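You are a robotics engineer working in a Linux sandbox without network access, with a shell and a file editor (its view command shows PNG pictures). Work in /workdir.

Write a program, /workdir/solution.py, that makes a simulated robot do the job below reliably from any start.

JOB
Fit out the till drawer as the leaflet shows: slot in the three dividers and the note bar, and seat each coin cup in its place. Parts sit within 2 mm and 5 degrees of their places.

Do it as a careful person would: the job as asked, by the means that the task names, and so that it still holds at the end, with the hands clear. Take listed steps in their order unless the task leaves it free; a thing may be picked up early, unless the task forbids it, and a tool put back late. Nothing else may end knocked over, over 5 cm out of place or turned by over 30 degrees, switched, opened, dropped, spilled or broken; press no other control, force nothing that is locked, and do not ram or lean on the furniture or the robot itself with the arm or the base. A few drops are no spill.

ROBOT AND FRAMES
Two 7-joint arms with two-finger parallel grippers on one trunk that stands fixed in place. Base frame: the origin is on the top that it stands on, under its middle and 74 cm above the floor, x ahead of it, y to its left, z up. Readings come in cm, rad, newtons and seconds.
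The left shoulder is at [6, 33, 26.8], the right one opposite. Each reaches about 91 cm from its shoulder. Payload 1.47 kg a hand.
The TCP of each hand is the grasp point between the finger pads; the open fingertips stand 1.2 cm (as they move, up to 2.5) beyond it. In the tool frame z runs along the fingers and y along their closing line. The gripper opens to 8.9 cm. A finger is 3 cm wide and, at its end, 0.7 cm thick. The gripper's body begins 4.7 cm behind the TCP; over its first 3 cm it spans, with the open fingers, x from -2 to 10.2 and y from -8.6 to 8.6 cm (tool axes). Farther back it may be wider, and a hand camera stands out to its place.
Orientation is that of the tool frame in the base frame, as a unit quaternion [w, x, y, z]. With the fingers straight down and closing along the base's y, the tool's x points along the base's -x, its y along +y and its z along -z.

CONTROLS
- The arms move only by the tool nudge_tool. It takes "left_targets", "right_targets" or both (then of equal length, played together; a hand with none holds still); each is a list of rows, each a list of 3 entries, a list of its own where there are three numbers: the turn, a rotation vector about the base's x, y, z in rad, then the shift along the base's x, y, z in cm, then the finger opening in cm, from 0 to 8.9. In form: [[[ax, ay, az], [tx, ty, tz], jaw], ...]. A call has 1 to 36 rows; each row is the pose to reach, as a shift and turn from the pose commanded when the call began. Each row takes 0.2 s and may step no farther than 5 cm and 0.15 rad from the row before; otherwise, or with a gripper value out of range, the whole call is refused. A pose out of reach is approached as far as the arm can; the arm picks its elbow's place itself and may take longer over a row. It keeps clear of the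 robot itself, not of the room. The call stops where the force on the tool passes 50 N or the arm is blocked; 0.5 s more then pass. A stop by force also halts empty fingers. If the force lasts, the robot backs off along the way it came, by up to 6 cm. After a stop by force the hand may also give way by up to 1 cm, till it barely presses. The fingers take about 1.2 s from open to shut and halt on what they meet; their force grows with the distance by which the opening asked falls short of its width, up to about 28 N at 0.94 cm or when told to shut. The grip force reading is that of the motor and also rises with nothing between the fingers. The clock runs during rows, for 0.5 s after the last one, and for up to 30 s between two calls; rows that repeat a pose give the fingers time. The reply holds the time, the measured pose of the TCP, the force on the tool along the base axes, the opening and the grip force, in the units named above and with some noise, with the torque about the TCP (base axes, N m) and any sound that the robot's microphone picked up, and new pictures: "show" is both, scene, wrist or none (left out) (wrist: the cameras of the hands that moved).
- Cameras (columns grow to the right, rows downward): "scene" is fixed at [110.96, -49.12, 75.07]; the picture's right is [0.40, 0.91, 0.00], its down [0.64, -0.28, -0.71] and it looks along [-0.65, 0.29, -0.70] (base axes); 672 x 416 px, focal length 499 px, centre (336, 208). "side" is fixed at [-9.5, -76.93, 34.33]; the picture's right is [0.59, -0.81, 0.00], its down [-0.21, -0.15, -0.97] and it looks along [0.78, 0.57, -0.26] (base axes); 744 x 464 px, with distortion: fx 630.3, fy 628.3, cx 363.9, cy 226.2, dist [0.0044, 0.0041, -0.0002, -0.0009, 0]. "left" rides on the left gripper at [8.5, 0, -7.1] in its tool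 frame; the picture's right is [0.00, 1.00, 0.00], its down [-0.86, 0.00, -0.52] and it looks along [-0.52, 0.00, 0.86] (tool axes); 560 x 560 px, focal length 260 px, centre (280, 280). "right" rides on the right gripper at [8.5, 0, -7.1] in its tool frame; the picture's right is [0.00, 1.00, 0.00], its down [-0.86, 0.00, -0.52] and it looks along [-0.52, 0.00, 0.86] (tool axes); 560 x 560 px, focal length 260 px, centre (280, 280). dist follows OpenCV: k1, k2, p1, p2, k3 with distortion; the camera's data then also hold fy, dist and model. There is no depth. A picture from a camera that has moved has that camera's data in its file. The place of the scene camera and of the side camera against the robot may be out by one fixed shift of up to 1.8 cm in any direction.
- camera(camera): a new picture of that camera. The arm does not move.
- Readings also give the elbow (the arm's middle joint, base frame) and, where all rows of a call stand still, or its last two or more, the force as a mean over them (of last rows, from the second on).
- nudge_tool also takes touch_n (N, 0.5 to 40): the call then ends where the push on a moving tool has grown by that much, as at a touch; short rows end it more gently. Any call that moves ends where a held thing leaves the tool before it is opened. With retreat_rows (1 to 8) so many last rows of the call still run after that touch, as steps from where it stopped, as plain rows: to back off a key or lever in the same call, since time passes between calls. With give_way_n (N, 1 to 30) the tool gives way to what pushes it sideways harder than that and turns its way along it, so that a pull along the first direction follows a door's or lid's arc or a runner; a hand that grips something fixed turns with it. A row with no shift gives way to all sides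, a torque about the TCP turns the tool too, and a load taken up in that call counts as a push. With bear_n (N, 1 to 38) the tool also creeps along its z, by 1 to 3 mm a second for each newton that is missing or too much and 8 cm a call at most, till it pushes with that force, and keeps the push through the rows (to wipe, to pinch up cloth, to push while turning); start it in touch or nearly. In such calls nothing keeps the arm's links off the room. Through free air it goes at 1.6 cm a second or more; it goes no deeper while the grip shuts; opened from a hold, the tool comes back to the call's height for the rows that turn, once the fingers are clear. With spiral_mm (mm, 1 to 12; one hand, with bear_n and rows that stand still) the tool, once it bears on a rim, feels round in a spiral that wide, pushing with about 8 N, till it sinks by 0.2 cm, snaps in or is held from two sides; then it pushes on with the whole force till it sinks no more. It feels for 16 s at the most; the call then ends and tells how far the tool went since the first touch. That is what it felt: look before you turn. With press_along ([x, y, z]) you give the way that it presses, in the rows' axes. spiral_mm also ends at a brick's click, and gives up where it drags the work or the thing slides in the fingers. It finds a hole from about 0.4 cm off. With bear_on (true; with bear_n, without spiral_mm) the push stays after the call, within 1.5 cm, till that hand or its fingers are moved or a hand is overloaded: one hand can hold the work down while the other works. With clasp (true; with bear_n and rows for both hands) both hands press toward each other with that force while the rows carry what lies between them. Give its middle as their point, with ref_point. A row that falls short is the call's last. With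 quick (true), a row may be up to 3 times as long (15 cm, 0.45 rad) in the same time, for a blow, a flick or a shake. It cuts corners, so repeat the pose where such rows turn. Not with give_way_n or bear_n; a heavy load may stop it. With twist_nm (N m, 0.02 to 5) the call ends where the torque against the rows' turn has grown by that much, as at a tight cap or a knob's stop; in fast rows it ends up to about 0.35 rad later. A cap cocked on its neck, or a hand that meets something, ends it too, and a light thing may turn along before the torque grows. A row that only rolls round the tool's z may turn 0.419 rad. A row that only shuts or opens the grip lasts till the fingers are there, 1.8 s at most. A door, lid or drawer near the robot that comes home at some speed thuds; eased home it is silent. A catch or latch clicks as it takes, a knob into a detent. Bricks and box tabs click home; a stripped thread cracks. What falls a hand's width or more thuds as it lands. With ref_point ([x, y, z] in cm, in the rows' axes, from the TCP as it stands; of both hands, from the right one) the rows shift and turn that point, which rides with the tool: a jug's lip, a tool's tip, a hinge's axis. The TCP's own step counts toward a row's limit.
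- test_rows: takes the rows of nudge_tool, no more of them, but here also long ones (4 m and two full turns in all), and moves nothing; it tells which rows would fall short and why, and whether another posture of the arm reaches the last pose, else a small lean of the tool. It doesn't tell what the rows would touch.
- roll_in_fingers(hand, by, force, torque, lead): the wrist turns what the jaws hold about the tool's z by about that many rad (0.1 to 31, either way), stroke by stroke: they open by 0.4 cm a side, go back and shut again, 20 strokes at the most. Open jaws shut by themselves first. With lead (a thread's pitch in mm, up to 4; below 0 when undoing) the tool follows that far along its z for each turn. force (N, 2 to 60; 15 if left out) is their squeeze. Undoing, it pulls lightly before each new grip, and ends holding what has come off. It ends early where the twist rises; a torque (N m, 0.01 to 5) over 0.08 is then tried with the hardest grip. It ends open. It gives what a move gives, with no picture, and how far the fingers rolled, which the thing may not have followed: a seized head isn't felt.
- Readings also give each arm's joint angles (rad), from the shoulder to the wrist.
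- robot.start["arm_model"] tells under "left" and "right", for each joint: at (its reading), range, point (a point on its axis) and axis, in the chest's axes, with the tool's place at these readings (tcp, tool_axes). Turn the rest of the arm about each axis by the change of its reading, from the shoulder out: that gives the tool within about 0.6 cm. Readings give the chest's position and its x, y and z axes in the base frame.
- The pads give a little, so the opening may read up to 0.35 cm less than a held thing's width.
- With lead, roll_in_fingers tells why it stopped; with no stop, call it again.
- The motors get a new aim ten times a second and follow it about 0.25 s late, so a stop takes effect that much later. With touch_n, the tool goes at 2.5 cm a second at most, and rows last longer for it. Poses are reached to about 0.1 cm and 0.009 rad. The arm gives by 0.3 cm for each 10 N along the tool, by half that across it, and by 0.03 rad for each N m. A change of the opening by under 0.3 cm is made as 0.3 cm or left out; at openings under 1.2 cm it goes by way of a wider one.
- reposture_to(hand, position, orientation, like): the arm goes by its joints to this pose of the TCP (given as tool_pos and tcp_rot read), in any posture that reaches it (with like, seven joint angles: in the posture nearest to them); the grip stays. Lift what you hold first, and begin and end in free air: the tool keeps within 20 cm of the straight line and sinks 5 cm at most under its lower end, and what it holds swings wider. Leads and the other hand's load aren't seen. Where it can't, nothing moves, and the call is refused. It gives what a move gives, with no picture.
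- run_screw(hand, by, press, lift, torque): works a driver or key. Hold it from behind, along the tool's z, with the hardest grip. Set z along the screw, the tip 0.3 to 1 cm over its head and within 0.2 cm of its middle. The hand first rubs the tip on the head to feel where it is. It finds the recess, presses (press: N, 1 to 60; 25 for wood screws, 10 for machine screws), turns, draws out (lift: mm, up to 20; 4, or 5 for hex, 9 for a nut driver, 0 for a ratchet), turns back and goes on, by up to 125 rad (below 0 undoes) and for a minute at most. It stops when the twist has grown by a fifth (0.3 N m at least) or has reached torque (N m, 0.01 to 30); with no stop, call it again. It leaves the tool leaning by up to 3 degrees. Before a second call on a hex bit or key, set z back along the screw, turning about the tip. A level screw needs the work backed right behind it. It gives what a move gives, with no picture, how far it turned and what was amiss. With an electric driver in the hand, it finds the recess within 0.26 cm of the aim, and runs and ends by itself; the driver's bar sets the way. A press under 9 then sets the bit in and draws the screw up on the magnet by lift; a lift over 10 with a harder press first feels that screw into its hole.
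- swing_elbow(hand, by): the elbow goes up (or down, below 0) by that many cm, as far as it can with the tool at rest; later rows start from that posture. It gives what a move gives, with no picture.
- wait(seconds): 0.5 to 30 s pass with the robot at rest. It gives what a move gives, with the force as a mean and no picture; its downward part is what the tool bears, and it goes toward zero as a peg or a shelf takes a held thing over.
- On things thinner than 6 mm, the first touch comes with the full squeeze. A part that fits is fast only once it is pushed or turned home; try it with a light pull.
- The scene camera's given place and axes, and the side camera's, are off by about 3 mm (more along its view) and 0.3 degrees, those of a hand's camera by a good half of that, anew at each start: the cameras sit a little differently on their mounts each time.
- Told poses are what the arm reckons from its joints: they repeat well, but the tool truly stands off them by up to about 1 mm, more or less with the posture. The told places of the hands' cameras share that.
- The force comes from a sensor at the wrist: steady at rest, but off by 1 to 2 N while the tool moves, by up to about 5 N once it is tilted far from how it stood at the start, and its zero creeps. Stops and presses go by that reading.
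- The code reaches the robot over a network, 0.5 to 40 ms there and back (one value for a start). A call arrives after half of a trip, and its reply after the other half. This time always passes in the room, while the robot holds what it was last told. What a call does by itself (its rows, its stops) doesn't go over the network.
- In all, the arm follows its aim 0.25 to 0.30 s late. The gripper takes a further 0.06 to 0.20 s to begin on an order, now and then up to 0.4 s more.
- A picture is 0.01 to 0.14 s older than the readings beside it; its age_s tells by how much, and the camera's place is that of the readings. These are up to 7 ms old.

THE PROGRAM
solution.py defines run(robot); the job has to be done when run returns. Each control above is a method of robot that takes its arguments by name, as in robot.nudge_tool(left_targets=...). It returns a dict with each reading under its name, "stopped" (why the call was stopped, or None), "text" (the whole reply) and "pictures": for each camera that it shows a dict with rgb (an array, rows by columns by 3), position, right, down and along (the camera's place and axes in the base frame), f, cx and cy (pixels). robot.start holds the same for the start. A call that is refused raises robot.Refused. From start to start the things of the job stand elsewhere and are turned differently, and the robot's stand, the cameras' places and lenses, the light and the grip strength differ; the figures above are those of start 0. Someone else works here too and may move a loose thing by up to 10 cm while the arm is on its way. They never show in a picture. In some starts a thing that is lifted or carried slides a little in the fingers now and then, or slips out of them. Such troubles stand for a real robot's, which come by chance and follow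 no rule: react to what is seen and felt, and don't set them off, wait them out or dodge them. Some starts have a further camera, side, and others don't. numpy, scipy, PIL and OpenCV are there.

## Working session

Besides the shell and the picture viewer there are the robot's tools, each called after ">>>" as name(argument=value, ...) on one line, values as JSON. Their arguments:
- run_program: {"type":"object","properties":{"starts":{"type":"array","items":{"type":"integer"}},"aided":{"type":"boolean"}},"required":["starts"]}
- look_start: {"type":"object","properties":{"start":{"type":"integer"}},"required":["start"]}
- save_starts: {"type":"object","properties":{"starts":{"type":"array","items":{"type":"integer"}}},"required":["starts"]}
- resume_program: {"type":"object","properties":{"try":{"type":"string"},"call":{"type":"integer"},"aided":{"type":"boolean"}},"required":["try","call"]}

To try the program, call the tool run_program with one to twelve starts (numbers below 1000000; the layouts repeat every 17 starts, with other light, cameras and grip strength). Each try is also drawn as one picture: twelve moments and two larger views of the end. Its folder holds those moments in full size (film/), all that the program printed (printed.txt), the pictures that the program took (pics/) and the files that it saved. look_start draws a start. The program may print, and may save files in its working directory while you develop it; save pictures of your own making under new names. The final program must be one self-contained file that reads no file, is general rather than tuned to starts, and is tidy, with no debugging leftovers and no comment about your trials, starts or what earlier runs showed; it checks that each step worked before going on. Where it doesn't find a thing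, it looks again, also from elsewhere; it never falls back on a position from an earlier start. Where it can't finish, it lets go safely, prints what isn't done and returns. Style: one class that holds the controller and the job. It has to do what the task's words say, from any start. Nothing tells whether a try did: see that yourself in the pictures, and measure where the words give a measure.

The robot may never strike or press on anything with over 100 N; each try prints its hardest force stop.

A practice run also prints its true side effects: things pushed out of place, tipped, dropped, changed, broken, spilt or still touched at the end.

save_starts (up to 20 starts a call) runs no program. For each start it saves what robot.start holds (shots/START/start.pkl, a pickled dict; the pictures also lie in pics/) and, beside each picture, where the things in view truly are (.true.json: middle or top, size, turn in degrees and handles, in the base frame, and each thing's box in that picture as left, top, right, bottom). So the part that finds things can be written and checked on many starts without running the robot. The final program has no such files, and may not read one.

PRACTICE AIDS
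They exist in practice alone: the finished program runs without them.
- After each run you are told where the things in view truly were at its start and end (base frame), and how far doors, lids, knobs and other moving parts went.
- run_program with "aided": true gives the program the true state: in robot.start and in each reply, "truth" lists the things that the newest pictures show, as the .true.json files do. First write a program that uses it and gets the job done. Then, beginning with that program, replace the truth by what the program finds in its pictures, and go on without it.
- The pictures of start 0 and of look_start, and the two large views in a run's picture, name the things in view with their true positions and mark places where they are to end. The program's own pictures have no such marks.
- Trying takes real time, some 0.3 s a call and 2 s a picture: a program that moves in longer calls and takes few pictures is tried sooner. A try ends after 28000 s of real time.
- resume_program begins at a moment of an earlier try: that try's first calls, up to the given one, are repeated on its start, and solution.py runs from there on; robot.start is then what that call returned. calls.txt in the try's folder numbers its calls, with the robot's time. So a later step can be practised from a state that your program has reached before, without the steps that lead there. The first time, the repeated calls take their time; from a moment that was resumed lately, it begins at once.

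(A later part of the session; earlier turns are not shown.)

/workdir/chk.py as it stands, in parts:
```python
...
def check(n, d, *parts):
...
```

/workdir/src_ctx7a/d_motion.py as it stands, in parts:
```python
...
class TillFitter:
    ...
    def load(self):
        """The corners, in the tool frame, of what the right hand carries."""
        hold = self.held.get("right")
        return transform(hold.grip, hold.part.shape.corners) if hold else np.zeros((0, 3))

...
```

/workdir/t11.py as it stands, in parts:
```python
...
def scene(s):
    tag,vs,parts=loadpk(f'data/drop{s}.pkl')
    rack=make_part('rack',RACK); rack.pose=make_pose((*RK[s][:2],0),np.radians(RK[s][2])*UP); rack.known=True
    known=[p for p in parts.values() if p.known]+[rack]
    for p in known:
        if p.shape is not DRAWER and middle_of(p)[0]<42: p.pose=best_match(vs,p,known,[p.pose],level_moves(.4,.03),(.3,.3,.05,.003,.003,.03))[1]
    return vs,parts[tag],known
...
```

View /workdir/runs/039_start129/film.png

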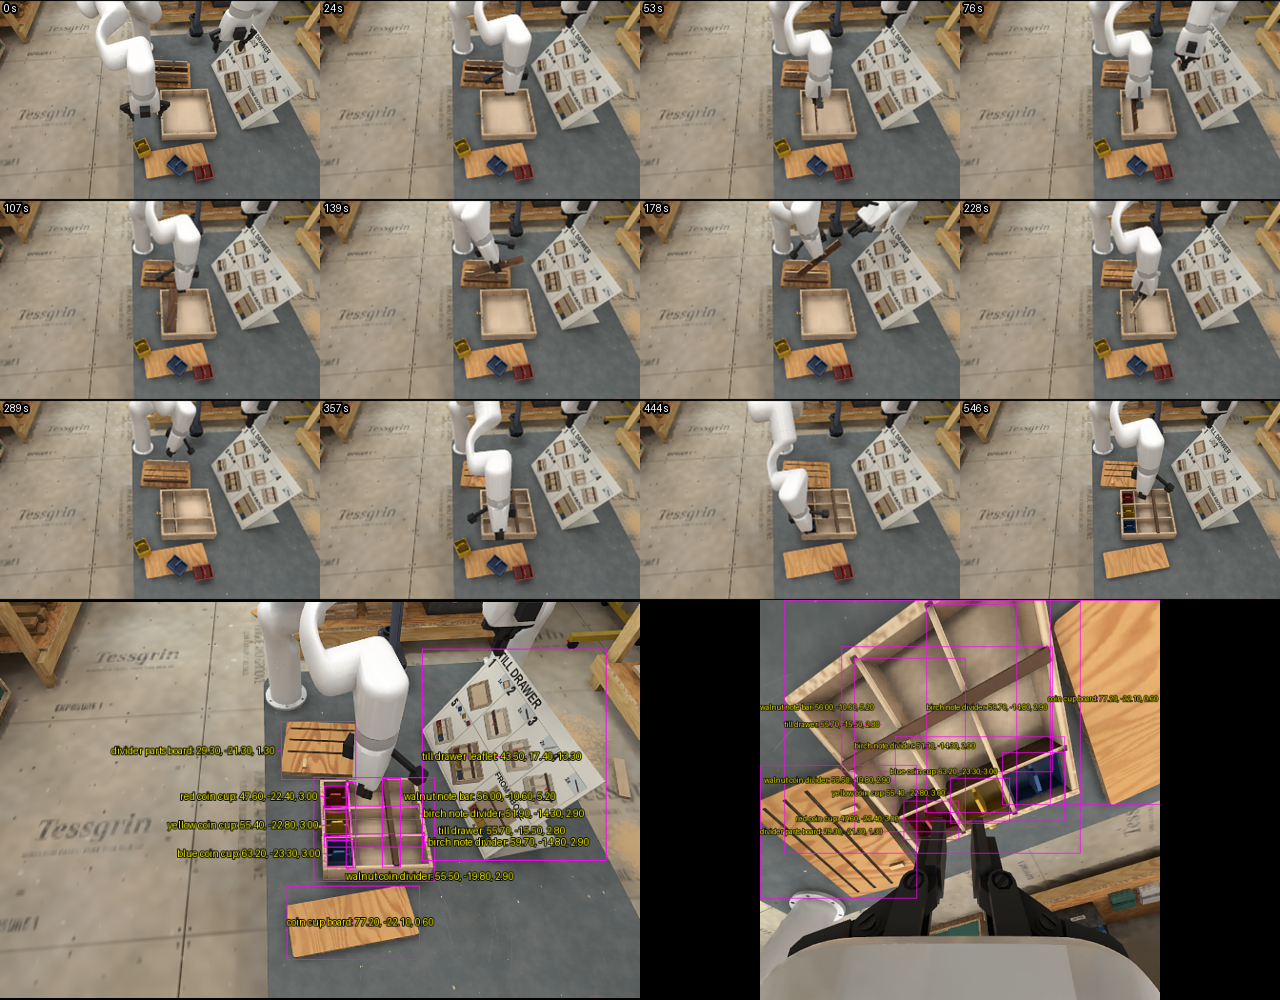

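```bash
cd /workdir; ls shots | tr '\n' ' '; ls shots/1/ shots/1/pics 2>/dev/null | head -20; python - <<'E'
import json,glob
f=glob.glob('shots/1/pics/*scene.true.json')
print(f)
if f:
    d=json.load(open(f[0])); print(str(d)[:1500])
E
ls runs/039_start125/pics | head -5
```

```text
0 1 10 11 12 13 14 15 16 17 18 19 2 3 4 5 6 7 9 shots/1/:
pics
start.pkl

shots/1/pics:
000_left.json
000_left.png
000_left.true.json
000_right.json
000_right.png
000_right.true.json
000_scene.json
000_scene.png
000_scene.true.json
000_side.json
000_side.png
000_side.true.json
['shots/1/pics/000_scene.true.json']
{'time_s': 0.0, 'things': [{'name': 'till drawer', 'centre': [54.5, -15.0, 2.8], 'size': [24.6, 26.0, 5.6], 'yaw': 0.0, 'tilt': 0, 'foot_top_z': [0.0, 5.6], 'box': [314, 168, 479, 300]}, {'name': 'walnut coin divider', 'centre': [27.0, -23.1, 2.9], 'size': [23.5, 0.6, 4.5], 'yaw': 98.0, 'tilt': 0, 'foot_top_z': [0.6, 5.1], 'box': [255, 139, 345, 182]}, {'name': 'birch note divider', 'centre': [22.8, -23.7, 2.9], 'size': [22.9, 0.6, 4.5], 'yaw': 98.0, 'tilt': 0, 'foot_top_z': [0.6, 5.1], 'box': [249, 131, 335, 172]}, {'name': 'birch note divider', 'centre': [31.3, -22.5, 2.9], 'size': [22.9, 0.6, 4.5], 'yaw': -82.0, 'tilt': 0, 'foot_top_z': [0.6, 5.1], 'box': [264, 148, 354, 192]}, {'name': 'walnut note bar', 'centre': [35.7, -21.9, 3.5], 'size': [23.5, 1.2, 1.8], 'yaw': 98.0, 'tilt': 0, 'foot_top_z': [2.6, 4.4], 'box': [271, 159, 366, 201]}, {'name': 'red coin cup', 'centre': [79.1, -9.2, 3.6], 'size': [7.1, 5.5, 4.8], 'yaw': -167.0, 'tilt': 0, 'foot_top_z': [1.2, 6.0], 'box': [457, 287, 514, 341]}, {'name': 'yellow coin cup', 'centre': [77.1, -37.3, 3.1], 'size': [7.1, 5.5, 4.8], 'yaw': 9.0, 'tilt': 17, 'foot_top_z': [-0.1, 6.2], 'box': [300, 333, 356, 396]}, {'name': 'blue coin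 cup', 'centre': [73.3, -22.5, 3.6], 'size': [7.1, 5.5, 4.8], 'yaw': -21.0, 'tilt': 0, 'foot_top_z': [1.2, 6.0], 'box': [380, 289, 419, 336]}, {'name': 'till drawer leaflet', 'centre': [59.0, 14.1, 13.3], 'size': [42.0, 19.3, 26.5], 'yaw': -10.0, 'tilt': 0, 'foot_top_z': [0.0, 26.5], 'box': [437, 54, 
000_left.json
000_left.png
000_right.json
000_right.png
000_scene.json
```

```bash
cd /workdir; python - <<'E'
import json,glob,cv2,numpy as np
tiles=[]
for s in [0,1,2,3,4,5,6,7,9,10,11,12,13,14,15,16]:
    d=json.load(open(f'shots/{s}/pics/000_scene.true.json'))
    im=cv2.imread(f'shots/{s}/pics/000_scene.png')
    b=[t for t in d['things'] if 'leaflet' in t['name']][0]['box']
    c=im[max(b[1],0):b[3],max(b[0],0):b[2]]
    c=cv2.resize(c,(400,420),interpolation=cv2.INTER_CUBIC)
    cv2.putText(c,str(s),(5,25),0,0.9,(0,0,255),2)
    tiles.append(c)
for k in range(2):
    t=tiles[8*k:8*k+8]
    cv2.imwrite(f'v/leaf{k}.jpg',np.vstack([np.hstack(t[:4]),np.hstack(t[4:])]),[1,92])
E
```

```text
(no output)
```

View /workdir/v/leaf0.jpg

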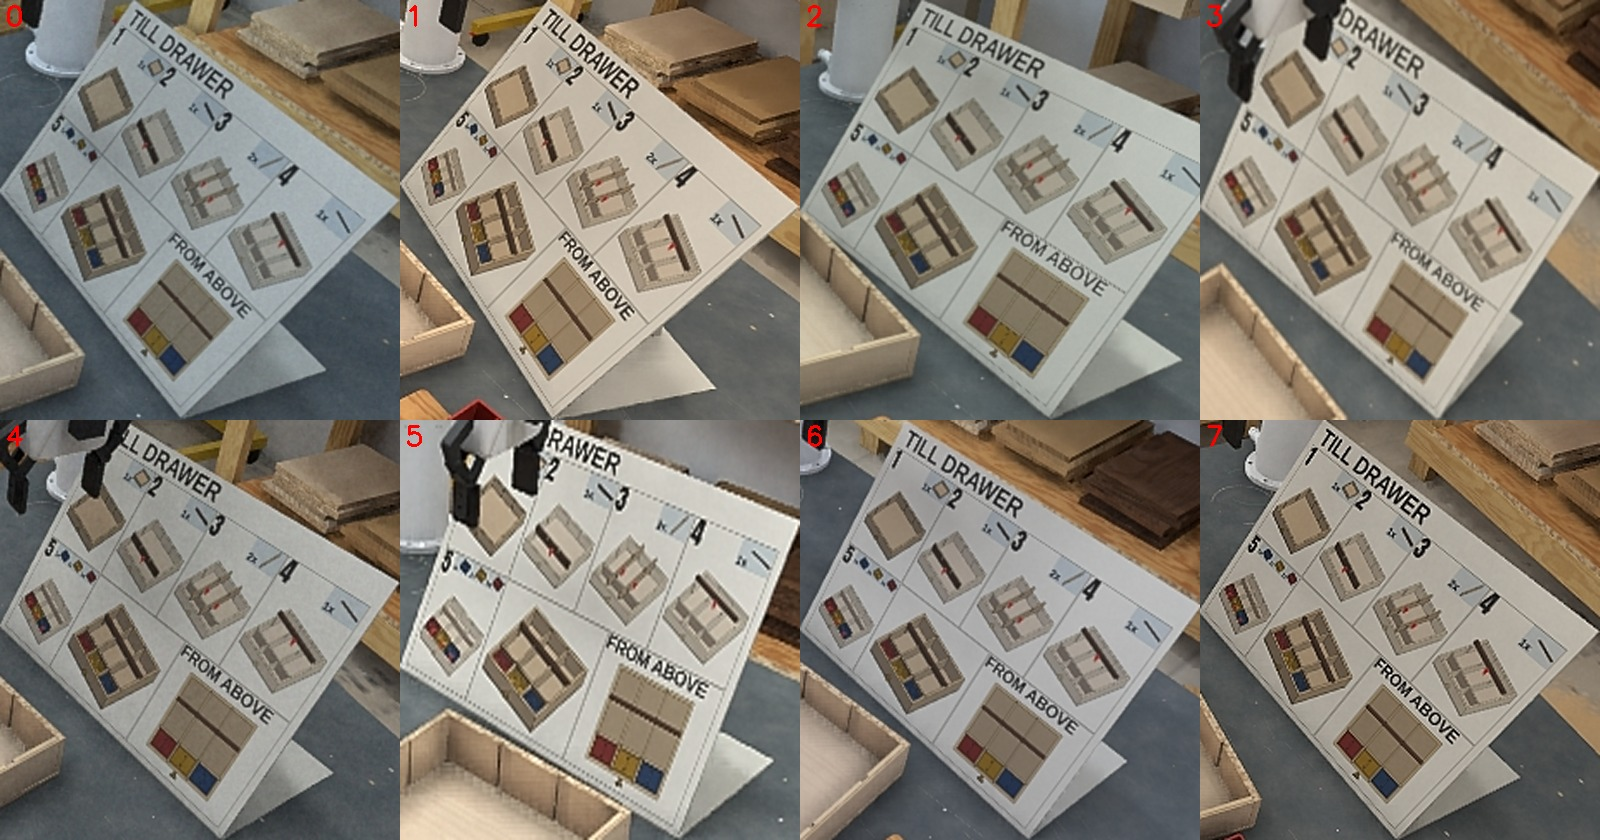

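View /workdir/v/leaf1.jpg

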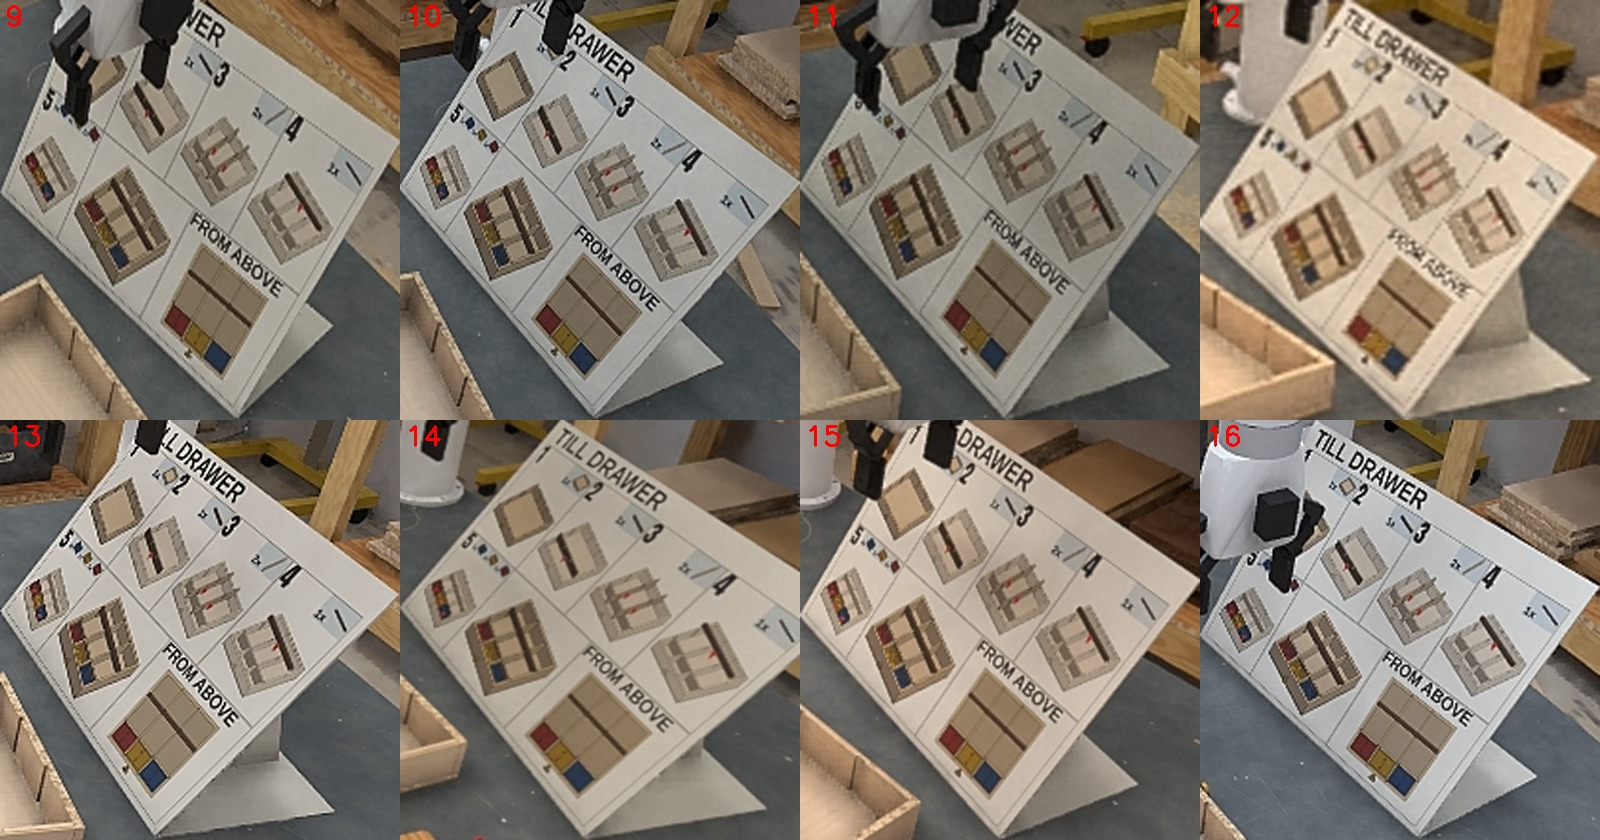

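>>> run_program(starts=[137,138,139,140,141,2001,3002,4003,5004,6005,7006,8007], aided=false)

```text
start 137: the program ran to its end; ended at 328 s after 244 calls; force stops 0; side effects: none; picture: runs/040_start137/film.png
truly, at the start (base frame, cm): till drawer middle [54.5, -15.0, 2.8], turned 0.0 degrees; walnut coin divider middle [27.0, -23.1, 2.9], turned 98.0 degrees; birch note divider middle [22.8, -23.7, 2.9], turned 98.0 degrees; birch note divider middle [31.3, -22.5, 2.9], turned -82.0 degrees; walnut note bar middle [35.7, -21.9, 3.5], turned 98.0 degrees; red coin cup middle [79.1, -9.2, 3.6], turned -167.0 degrees; yellow coin cup middle [77.1, -37.3, 3.1], turned 9.0 degrees; blue coin cup middle [73.3, -22.5, 3.6], turned -21.0 degrees; till drawer leaflet middle [59.0, 14.1, 13.3], turned -10.0 degrees; divider parts board middle [29.2, -22.8, 1.3], turned 8.0 degrees
truly, at the end (base frame, cm): till drawer middle [54.5, -15.0, 2.8], turned 0.0 degrees; walnut coin divider middle [54.5, -19.2, 2.9], turned -180.0 degrees; birch note divider middle [58.4, -14.0, 2.9], turned 90.0 degrees; birch note divider middle [50.6, -14.0, 2.9], turned 90.0 degrees; walnut note bar middle [54.5, -10.0, 5.2], turned 180.0 degrees; red coin cup middle [46.8, -22.2, 3.0], turned 0.0 degrees; yellow coin cup middle [54.5, -22.3, 3.0], turned 180.0 degrees; blue coin cup middle [62.3, -22.2, 3.0], turned -180.0 degrees; coin cup board middle [76.6, -22.1, 0.6], turned 6.0 degrees; till drawer leaflet middle [59.0, 14.1, 13.3], turned -10.0 degrees; divider parts board middle [29.1, -22.8, 1.3], turned 8.0 degrees

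start 138: the program ran to its end; ended at 325 s after 242 calls; force stops 0; side effects: none; picture: runs/040_start138/film.png
truly, at the start (base frame, cm): till drawer middle [55.0, -14.9, 2.8], turned -4.0 degrees; walnut coin divider middle [27.5, -23.3, 2.9], turned 94.0 degrees; birch note divider middle [23.2, -23.6, 2.9], turned 94.0 degrees; birch note divider middle [31.8, -23.0, 2.9], turned -86.0 degrees; walnut note bar middle [36.2, -22.7, 3.5], turned 94.0 degrees; red coin cup middle [81.6, -12.8, 3.6], turned 130.0 degrees; yellow coin cup middle [72.2, -35.4, 3.3], turned -18.0 degrees; blue coin cup middle [78.4, -22.5, 3.6], turned 2.0 degrees; till drawer leaflet middle [57.1, 13.8, 13.3], turned 3.0 degrees; divider parts board middle [29.7, -23.1, 1.3], turned 4.0 degrees
truly, at the end (base frame, cm): till drawer middle [54.9, -14.9, 2.8], turned -4.0 degrees; walnut coin divider middle [54.5, -19.1, 2.9], turned 176.0 degrees; birch note divider middle [51.1, -13.7, 2.9], turned 86.0 degrees; birch note divider middle [58.8, -14.2, 2.9], turned 86.0 degrees; walnut note bar middle [55.2, -9.9, 5.2], turned 176.0 degrees; red coin cup middle [46.5, -21.6, 3.0], turned -5.0 degrees; yellow coin cup middle [54.4, -22.2, 3.0], turned -4.0 degrees; blue coin cup middle [62.1, -22.8, 3.0], turned 176.0 degrees; till drawer leaflet middle [57.1, 13.8, 13.3], turned 3.0 degrees; coin cup board middle [78.4, -22.5, 0.6], turned 2.0 degrees; divider parts board middle [29.5, -23.2, 1.3], turned 4.0 degrees

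start 139: the program ran to its end; ended at 437 s after 301 calls; force stops 0; side effects: none; picture: runs/040_start139/film.png
truly, at the start (base frame, cm): till drawer middle [54.8, -15.0, 2.8], turned 0.0 degrees; walnut coin divider middle [24.9, -19.7, 2.9], turned 107.0 degrees; birch note divider middle [20.8, -21.0, 2.9], turned 107.0 degrees; birch note divider middle [29.0, -18.5, 2.9], turned -73.0 degrees; walnut note bar middle [33.2, -17.2, 3.5], turned 107.0 degrees; red coin cup middle [71.9, -7.2, 3.3], turned -80.0 degrees; yellow coin cup middle [75.1, -31.1, 3.6], turned 85.0 degrees; blue coin cup middle [83.7, -12.6, 3.2], turned 88.0 degrees; till drawer leaflet middle [49.4, 16.5, 13.3], turned 9.0 degrees; divider parts board middle [27.0, -19.1, 1.3], turned 17.0 degrees
truly, at the end (base frame, cm): till drawer middle [54.8, -14.9, 2.8], turned 0.0 degrees; walnut coin divider middle [54.9, -19.1, 2.9], turned 0.0 degrees; birch note divider middle [58.7, -13.9, 2.9], turned 90.0 degrees; birch note divider middle [50.9, -14.0, 2.9], turned 90.0 degrees; walnut note bar middle [54.8, -10.0, 5.2], turned -180.0 degrees; red coin cup middle [47.1, -22.3, 3.0], turned 180.0 degrees; yellow coin cup middle [54.9, -22.2, 3.0], turned 0.0 degrees; blue coin cup middle [62.7, -22.2, 3.0], turned 0.0 degrees; coin cup board middle [77.8, -20.6, 0.6], turned 11.0 degrees; till drawer leaflet middle [49.4, 16.5, 13.3], turned 9.0 degrees; divider parts board middle [26.8, -19.1, 1.3], turned 17.0 degrees
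the blue cup slipped out of the fingers
the blue cup slipped out of the fingers

start 140: the program ran to its end; ended at 314 s after 235 calls; force stops 0; side effects: none; picture: runs/040_start140/film.png
truly, at the start (base frame, cm): till drawer middle [52.8, -18.8, 2.8], turned 12.0 degrees; walnut coin divider middle [23.3, -19.6, 2.9], turned 98.0 degrees; birch note divider middle [19.1, -20.2, 2.9], turned 98.0 degrees; birch note divider middle [27.6, -19.0, 2.9], turned -82.0 degrees; walnut note bar middle [31.9, -18.4, 3.5], turned 98.0 degrees; red coin cup middle [77.8, -11.8, 3.6], turned -133.0 degrees; yellow coin cup middle [78.3, -34.8, 3.6], turned -180.0 degrees; blue coin cup middle [74.3, -23.8, 3.6], turned -30.0 degrees; till drawer leaflet middle [54.5, 14.7, 13.3], turned 9.0 degrees; divider parts board middle [25.5, -19.3, 1.3], turned 8.0 degrees
truly, at the end (base frame, cm): till drawer middle [52.8, -18.8, 2.8], turned 12.0 degrees; walnut coin divider middle [53.7, -22.9, 2.9], turned 12.0 degrees; birch note divider middle [56.4, -17.0, 2.9], turned 102.0 degrees; birch note divider middle [48.8, -18.7, 2.9], turned 102.0 degrees; walnut note bar middle [51.8, -13.9, 5.2], turned -168.0 degrees; red coin cup middle [46.8, -27.6, 3.0], turned -167.0 degrees; yellow coin cup middle [54.5, -25.9, 3.0], turned -167.0 degrees; blue coin cup middle [62.1, -24.2, 3.0], turned -168.0 degrees; coin cup board middle [77.5, -23.5, 0.6], turned 2.0 degrees; divider parts board middle [25.5, -19.3, 1.3], turned 8.0 degrees; till drawer leaflet middle [54.5, 14.7, 13.3], turned 9.0 degrees

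start 141: the program ran to its end; ended at 322 s after 239 calls; force stops 0; side effects: none; picture: runs/040_start141/film.png
truly, at the start (base frame, cm): till drawer middle [55.8, -15.8, 2.8], turned 1.0 degrees; walnut coin divider middle [27.4, -20.3, 2.9], turned 87.0 degrees; birch note divider middle [23.1, -20.1, 2.9], turned 87.0 degrees; birch note divider middle [31.7, -20.6, 2.9], turned -93.0 degrees; walnut note bar middle [36.1, -20.9, 3.5], turned 87.0 degrees; red coin cup middle [75.4, -11.0, 3.6], turned -102.0 degrees; yellow coin cup middle [77.2, -34.4, 3.6], turned 98.0 degrees; blue coin cup middle [75.1, -23.0, 3.6], turned 83.0 degrees; till drawer leaflet middle [49.3, 14.4, 13.3], turned -2.0 degrees; divider parts board middle [29.6, -20.5, 1.3], turned -3.0 degrees
truly, at the end (base frame, cm): till drawer middle [56.0, -15.8, 2.8], turned 1.0 degrees; walnut coin divider middle [56.0, -20.0, 2.9], turned 1.0 degrees; birch note divider middle [59.8, -14.7, 2.9], turned 91.0 degrees; birch note divider middle [52.1, -14.9, 2.9], turned 91.0 degrees; walnut note bar middle [55.9, -10.8, 5.2], turned 1.0 degrees; red coin cup middle [48.3, -23.3, 3.0], turned 1.0 degrees; yellow coin cup middle [56.2, -23.0, 3.0], turned -179.0 degrees; blue coin cup middle [64.0, -22.9, 3.0], turned -179.0 degrees; coin cup board middle [76.7, -23.5, 0.6], turned 0.0 degrees; till drawer leaflet middle [49.3, 14.4, 13.3], turned -2.0 degrees; divider parts board middle [29.4, -20.4, 1.3], turned -3.0 degrees
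the red cup slipped out of the fingers

start 2001: the program ran to its end; ended at 330 s after 236 calls; force stops 0; side effects: none; picture: runs/040_start2001/film.png
truly, at the start (base frame, cm): till drawer middle [54.8, -14.5, 2.8], turned -177.0 degrees; walnut coin divider middle [26.3, -22.5, 2.9], turned 85.0 degrees; birch note divider middle [22.0, -22.2, 2.9], turned 85.0 degrees; birch note divider middle [30.6, -22.9, 2.9], turned -95.0 degrees; walnut note bar middle [35.0, -23.2, 3.5], turned 85.0 degrees; red coin cup middle [82.8, -14.5, 3.6], turned -164.0 degrees; yellow coin cup middle [75.5, -35.8, 3.6], turned 128.0 degrees; blue coin cup middle [74.3, -24.8, 3.6], turned -66.0 degrees; coin cup board middle [77.6, -22.7, 0.6], turned 0.0 degrees; till drawer leaflet middle [51.5, 13.8, 13.3], turned -7.0 degrees; divider parts board middle [28.5, -22.7, 1.3], turned -5.0 degrees
truly, at the end (base frame, cm): till drawer middle [54.8, -14.4, 2.8], turned -177.0 degrees; walnut coin divider middle [54.5, -10.2, 2.9], turned -177.0 degrees; birch note divider middle [50.9, -15.6, 2.9], turned -87.0 degrees; birch note divider middle [58.7, -15.2, 2.9], turned -87.0 degrees; walnut note bar middle [55.1, -19.4, 5.2], turned -177.0 degrees; red coin cup middle [62.2, -6.7, 3.0], turned 3.0 degrees; yellow coin cup middle [54.4, -7.1, 3.0], turned -176.0 degrees; blue coin cup middle [46.6, -7.5, 3.0], turned 3.0 degrees; till drawer leaflet middle [51.5, 13.8, 13.3], turned -7.0 degrees; coin cup board middle [77.6, -22.7, 0.6], turned 0.0 degrees; divider parts board middle [28.5, -22.7, 1.3], turned -5.0 degrees

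start 3002: the program ran to its end; ended at 328 s after 242 calls; force stops 0; side effects: none; picture: runs/040_start3002/film.png
truly, at the start (base frame, cm): till drawer middle [55.9, -15.5, 2.8], turned -3.0 degrees; walnut coin divider middle [27.2, -21.0, 2.9], turned 82.0 degrees; birch note divider middle [23.0, -20.4, 2.9], turned 82.0 degrees; birch note divider middle [31.5, -21.6, 2.9], turned -98.0 degrees; walnut note bar middle [35.8, -22.3, 3.5], turned 82.0 degrees; red coin cup middle [83.7, -11.9, 3.1], turned 96.0 degrees; yellow coin cup middle [71.3, -35.9, 3.2], turned -161.0 degrees; blue coin cup middle [80.3, -22.1, 3.6], turned -137.0 degrees; coin cup board middle [77.2, -22.1, 0.6], turned 5.0 degrees; till drawer leaflet middle [43.5, 17.4, 13.3], turned 7.0 degrees; divider parts board middle [29.4, -21.3, 1.3], turned -8.0 degrees
truly, at the end (base frame, cm): till drawer middle [55.9, -15.6, 2.8], turned -3.0 degrees; walnut coin divider middle [55.6, -19.7, 2.9], turned 177.0 degrees; birch note divider middle [52.0, -14.4, 2.9], turned 87.0 degrees; birch note divider middle [59.8, -14.8, 2.9], turned 87.0 degrees; walnut note bar middle [56.1, -10.5, 5.2], turned -3.0 degrees; red coin cup middle [47.7, -22.4, 3.0], turned 177.0 degrees; yellow coin cup middle [55.5, -22.8, 3.0], turned -3.0 degrees; blue coin cup middle [63.3, -23.3, 3.0], turned 177.0 degrees; coin cup board middle [77.2, -22.1, 0.6], turned 6.0 degrees; till drawer leaflet middle [43.5, 17.4, 13.3], turned 7.0 degrees; divider parts board middle [29.4, -21.3, 1.3], turned -8.0 degrees

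start 4003: the program ran to its end; ended at 281 s after 219 calls; force stops 0; side effects: none; picture: runs/040_start4003/film.png
truly, at the start (base frame, cm): till drawer middle [50.5, -16.9, 2.8], turned 1.0 degrees; walnut coin divider middle [21.3, -22.8, 2.9], turned 89.0 degrees; birch note divider middle [17.0, -22.8, 2.9], turned 89.0 degrees; birch note divider middle [25.6, -22.9, 2.9], turned -91.0 degrees; walnut note bar middle [30.0, -22.9, 3.5], turned 89.0 degrees; red coin cup middle [73.7, -15.3, 3.6], turned -8.0 degrees; yellow coin cup middle [67.1, -36.1, 3.6], turned 0.0 degrees; blue coin cup middle [72.6, -27.4, 3.6], turned -177.0 degrees; till drawer leaflet middle [38.5, 16.2, 13.3], turned -3.0 degrees; divider parts board middle [23.5, -22.8, 1.3], turned -1.0 degrees; coin cup board middle [72.4, -24.2, 0.6], turned -8.0 degrees
truly, at the end (base frame, cm): till drawer middle [50.5, -16.9, 2.8], turned 1.0 degrees; walnut coin divider middle [50.6, -21.1, 2.9], turned -179.0 degrees; birch note divider middle [54.4, -15.8, 2.9], turned 91.0 degrees; birch note divider middle [46.6, -16.0, 2.9], turned 91.0 degrees; walnut note bar middle [50.4, -11.9, 5.2], turned -179.0 degrees; red coin cup middle [42.9, -24.3, 3.0], turned -179.0 degrees; yellow coin cup middle [50.7, -24.2, 3.0], turned 2.0 degrees; blue coin cup middle [58.5, -24.0, 3.0], turned 1.0 degrees; till drawer leaflet middle [38.5, 16.2, 13.3], turned -3.0 degrees; coin cup board middle [72.4, -24.2, 0.6], turned -8.0 degrees; divider parts board middle [23.5, -22.9, 1.3], turned -1.0 degrees

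start 5004: the program ran to its end; ended at 275 s after 214 calls; force stops 0; side effects: none; picture: runs/040_start5004/film.png
truly, at the start (base frame, cm): till drawer middle [55.9, -16.1, 2.8], turned 6.0 degrees; walnut coin divider middle [27.4, -23.4, 2.9], turned 87.0 degrees; birch note divider middle [23.1, -23.2, 2.9], turned 87.0 degrees; birch note divider middle [31.7, -23.7, 2.9], turned -93.0 degrees; walnut note bar middle [36.0, -23.9, 3.5], turned 87.0 degrees; red coin cup middle [82.9, -10.5, 3.6], turned 72.0 degrees; yellow coin cup middle [76.7, -35.2, 3.6], turned 174.0 degrees; blue coin cup middle [76.8, -19.9, 3.6], turned 88.0 degrees; till drawer leaflet middle [61.4, 13.2, 13.3], turned -1.0 degrees; divider parts board middle [29.6, -23.6, 1.3], turned -3.0 degrees
truly, at the end (base frame, cm): till drawer middle [56.0, -16.1, 2.8], turned 6.0 degrees; walnut coin divider middle [56.5, -20.3, 2.9], turned 6.0 degrees; birch note divider middle [59.8, -14.7, 2.9], turned 96.0 degrees; birch note divider middle [52.0, -15.6, 2.9], turned 96.0 degrees; walnut note bar middle [55.5, -11.1, 5.2], turned -174.0 degrees; red coin cup middle [49.1, -24.3, 3.0], turned 6.0 degrees; yellow coin cup middle [56.9, -23.4, 3.0], turned -174.0 degrees; blue coin cup middle [64.6, -22.4, 3.0], turned 6.0 degrees; coin cup board middle [77.8, -22.6, 0.6], turned -1.0 degrees; till drawer leaflet middle [61.4, 13.2, 13.3], turned -1.0 degrees; divider parts board middle [29.5, -23.6, 1.3], turned -3.0 degrees

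start 6005: the program ran to its end; ended at 312 s after 235 calls; force stops 0; side effects: none; picture: runs/040_start6005/film.png
truly, at the start (base frame, cm): till drawer middle [52.8, -18.8, 2.8], turned 12.0 degrees; walnut coin divider middle [23.3, -19.6, 2.9], turned 98.0 degrees; birch note divider middle [19.0, -20.2, 2.9], turned 98.0 degrees; birch note divider middle [27.6, -19.0, 2.9], turned -82.0 degrees; walnut note bar middle [31.9, -18.4, 3.5], turned 98.0 degrees; red coin cup middle [77.8, -11.9, 3.6], turned -133.0 degrees; yellow coin cup middle [78.3, -34.9, 3.6], turned -180.0 degrees; blue coin cup middle [74.3, -23.8, 3.6], turned -30.0 degrees; till drawer leaflet middle [54.5, 14.7, 13.3], turned 9.0 degrees; divider parts board middle [25.5, -19.3, 1.3], turned 8.0 degrees
truly, at the end (base frame, cm): till drawer middle [52.9, -18.8, 2.8], turned 12.0 degrees; walnut coin divider middle [53.8, -22.9, 2.9], turned -168.0 degrees; birch note divider middle [56.5, -17.0, 2.9], turned 102.0 degrees; birch note divider middle [48.8, -18.7, 2.9], turned 102.0 degrees; walnut note bar middle [51.8, -13.9, 5.2], turned -167.0 degrees; red coin cup middle [46.8, -27.6, 3.0], turned -168.0 degrees; yellow coin cup middle [54.5, -25.9, 3.0], turned 13.0 degrees; blue coin cup middle [62.1, -24.2, 3.0], turned 12.0 degrees; coin cup board middle [77.5, -23.6, 0.6], turned 2.0 degrees; divider parts board middle [25.5, -19.3, 1.3], turned 8.0 degrees; till drawer leaflet middle [54.5, 14.7, 13.3], turned 9.0 degrees

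start 7006: the program ran to its end; ended at 343 s after 252 calls; force stops 0; side effects: none; picture: runs/040_start7006/film.png
truly, at the start (base frame, cm): till drawer middle [55.0, -15.0, 2.8], turned -4.0 degrees; walnut coin divider middle [27.5, -23.3, 2.9], turned 94.0 degrees; birch note divider middle [23.2, -23.6, 2.9], turned 94.0 degrees; birch note divider middle [31.8, -23.0, 2.9], turned -86.0 degrees; walnut note bar middle [36.2, -22.7, 3.5], turned 94.0 degrees; red coin cup middle [81.6, -12.8, 3.6], turned 130.0 degrees; yellow coin cup middle [72.2, -35.4, 3.3], turned -18.0 degrees; blue coin cup middle [78.4, -22.6, 3.6], turned 2.0 degrees; till drawer leaflet middle [57.1, 13.7, 13.3], turned 3.0 degrees; divider parts board middle [29.7, -23.1, 1.3], turned 4.0 degrees
truly, at the end (base frame, cm): till drawer middle [55.0, -15.0, 2.8], turned -4.0 degrees; walnut coin divider middle [54.7, -19.1, 2.9], turned -4.0 degrees; birch note divider middle [51.1, -13.7, 2.9], turned 86.0 degrees; birch note divider middle [58.9, -14.2, 2.9], turned 86.0 degrees; walnut note bar middle [55.3, -10.0, 5.2], turned 176.0 degrees; red coin cup middle [46.7, -21.7, 3.0], turned -4.0 degrees; yellow coin cup middle [54.5, -22.2, 3.0], turned 176.0 degrees; blue coin cup middle [62.3, -22.8, 3.0], turned -4.0 degrees; coin cup board middle [78.4, -22.6, 0.6], turned 2.0 degrees; till drawer leaflet middle [57.1, 13.7, 13.3], turned 3.0 degrees; divider parts board middle [29.7, -23.1, 1.3], turned 4.0 degrees

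start 8007: the program ran to its end; ended at 339 s after 249 calls; force stops 0; side effects: none; picture: runs/040_start8007/film.png
truly, at the start (base frame, cm): till drawer middle [54.9, -18.0, 2.8], turned -1.0 degrees; walnut coin divider middle [27.0, -21.8, 2.9], turned 96.0 degrees; birch note divider middle [22.7, -22.2, 2.9], turned 96.0 degrees; birch note divider middle [31.3, -21.3, 2.9], turned -84.0 degrees; walnut note bar middle [35.7, -20.9, 3.5], turned 96.0 degrees; red coin cup middle [82.4, -12.1, 3.6], turned -40.0 degrees; yellow coin cup middle [75.1, -31.7, 3.6], turned 71.0 degrees; blue coin cup middle [77.8, -21.0, 3.6], turned 1.0 degrees; till drawer leaflet middle [55.3, 12.9, 13.3], turned -3.0 degrees; divider parts board middle [29.2, -21.5, 1.3], turned 6.0 degrees
truly, at the end (base frame, cm): till drawer middle [54.8, -18.0, 2.8], turned -1.0 degrees; walnut coin divider middle [54.8, -22.2, 2.9], turned 179.0 degrees; birch note divider middle [58.8, -17.0, 2.9], turned 89.0 degrees; birch note divider middle [50.9, -16.9, 2.9], turned 89.0 degrees; walnut note bar middle [54.9, -13.0, 5.2], turned 179.0 degrees; red coin cup middle [46.9, -25.2, 3.0], turned 179.0 degrees; yellow coin cup middle [54.8, -25.3, 3.0], turned -1.0 degrees; blue coin cup middle [62.5, -25.4, 3.0], turned -1.0 degrees; coin cup board middle [77.8, -21.0, 0.6], turned 1.0 degrees; till drawer leaflet middle [55.3, 12.9, 13.3], turned -3.0 degrees; divider parts board middle [29.2, -21.5, 1.3], turned 6.0 degrees
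the blue cup is not where it was
```

```bash
cd /workdir; cmp solution.py final_039.py && echo same
python - <<'E'
from chk import check
check(137,(54.5,-15,0),(54.5,-19.2,2.9,-180),(58.4,-14,2.9,90),(50.6,-14,2.9,90),(54.5,-10,5.2,180),(46.8,-22.2,3,0),(54.5,-22.3,3,180),(62.3,-22.2,3,-180))
check(138,(54.9,-14.9,-4),(54.5,-19.1,2.9,176),(51.1,-13.7,2.9,86),(58.8,-14.2,2.9,86),(55.2,-9.9,5.2,176),(46.5,-21.6,3,-5),(54.4,-22.2,3,-4),(62.1,-22.8,3,176))
check(139,(54.8,-14.9,0),(54.9,-19.1,2.9,0),(58.7,-13.9,2.9,90),(50.9,-14,2.9,90),(54.8,-10,5.2,-180),(47.1,-22.3,3,180),(54.9,-22.2,3,0),(62.7,-22.2,3,0))
check(140,(52.8,-18.8,12),(53.7,-22.9,2.9,12),(56.4,-17,2.9,102),(48.8,-18.7,2.9,102),(51.8,-13.9,5.2,-168),(46.8,-27.6,3,-167),(54.5,-25.9,3,-167),(62.1,-24.2,3,-168))
check(141,(56,-15.8,1),(56,-20,2.9,1),(59.8,-14.7,2.9,91),(52.1,-14.9,2.9,91),(55.9,-10.8,5.2,1),(48.3,-23.3,3,1),(56.2,-23,3,-179),(64,-22.9,3,-179))
check(2001,(54.8,-14.4,-177),(54.5,-10.2,2.9,-177),(50.9,-15.6,2.9,-87),(58.7,-15.2,2.9,-87),(55.1,-19.4,5.2,-177),(62.2,-6.7,3,3),(54.4,-7.1,3,-176),(46.6,-7.5,3,3))
check(3002,(55.9,-15.6,-3),(55.6,-19.7,2.9,177),(52,-14.4,2.9,87),(59.8,-14.8,2.9,87),(56.1,-10.5,5.2,-3),(47.7,-22.4,3,177),(55.5,-22.8,3,-3),(63.3,-23.3,3,177))
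check(4003,(50.5,-16.9,1),(50.6,-21.1,2.9,-179),(54.4,-15.8,2.9,91),(46.6,-16,2.9,91),(50.4,-11.9,5.2,-179),(42.9,-24.3,3,-179),(50.7,-24.2,3,2),(58.5,-24,3,1))
check(5004,(56,-16.1,6),(56.5,-20.3,2.9,6),(59.8,-14.7,2.9,96),(52,-15.6,2.9,96),(55.5,-11.1,5.2,-174),(49.1,-24.3,3,6),(56.9,-23.4,3,-174),(64.6,-22.4,3,6))
check(6005,(52.9,-18.8,12),(53.8,-22.9,2.9,-168),(56.5,-17,2.9,102),(48.8,-18.7,2.9,102),(51.8,-13.9,5.2,-167),(46.8,-27.6,3,-168),(54.5,-25.9,3,13),(62.1,-24.2,3,12))
check(7006,(55,-15,-4),(54.7,-19.1,2.9,-4),(51.1,-13.7,2.9,86),(58.9,-14.2,2.9,86),(55.3,-10,5.2,176),(46.7,-21.7,3,-4),(54.5,-22.2,3,176),(62.3,-22.8,3,-4))
check(8007,(54.8,-18,-1),(54.8,-22.2,2.9,179),(58.8,-17,2.9,89),(50.9,-16.9,2.9,89),(54.9,-13,5.2,179),(46.9,-25.2,3,179),(54.8,-25.3,3,-1),(62.5,-25.4,3,-1))
E
for d in runs/039_* runs/040_*; do [ -s $d/printed.txt ] && echo "$d: $(tr '\n' ';' < $d/printed.txt)"; done
```

```text
same
137 mm [0.5 0.5 0.5 0.  1.4 0.  1. ] deg 0.0
138 mm [1.2 0.9 0.8 0.5 1.2 0.2 1. ] deg 1.0
139 mm [1.1 0.5 1.1 1.  1.4 1.  1. ] deg 0.0
140 mm [0.6 0.5 0.9 0.4 1.2 1.9 1.9] deg 1.0
141 mm [0.9 1.  0.6 0.1 0.7 1.2 1. ] deg 0.0
2001 mm [0.9 0.8 0.7 0.4 0.1 0.2 0.3] deg 1.0
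3002 mm [1.3 0.8 0.7 1.2 0.9 0.9 0.1] deg 0.0
4003 mm [0.6 0.6 0.6 0.1 0.8 0.7 1. ] deg 1.0
5004 mm [0.8 0.6 1.  0.4 1.6 1.4 1.7] deg 0.0
6005 mm [0.6 0.5 1.1 0.6 0.4 0.9 1.3] deg 1.0
7006 mm [1.  1.  1.1 0.5 0.4 0.8 0.4] deg 0.0
8007 mm [0.9 1.2 0.6 0.1 0.5 1.3 0.5] deg 0.0
runs/039_start128: the blue cup is not where it was;
runs/039_start129: the coin divider slipped out of the fingers;the second note divider slipped out of the fingers;the blue cup slipped out of the fingers;
runs/040_start139: the blue cup slipped out of the fingers;the blue cup slipped out of the fingers;
runs/040_start141: the red cup slipped out of the fingers;
runs/040_start8007: the blue cup is not where it was;
```

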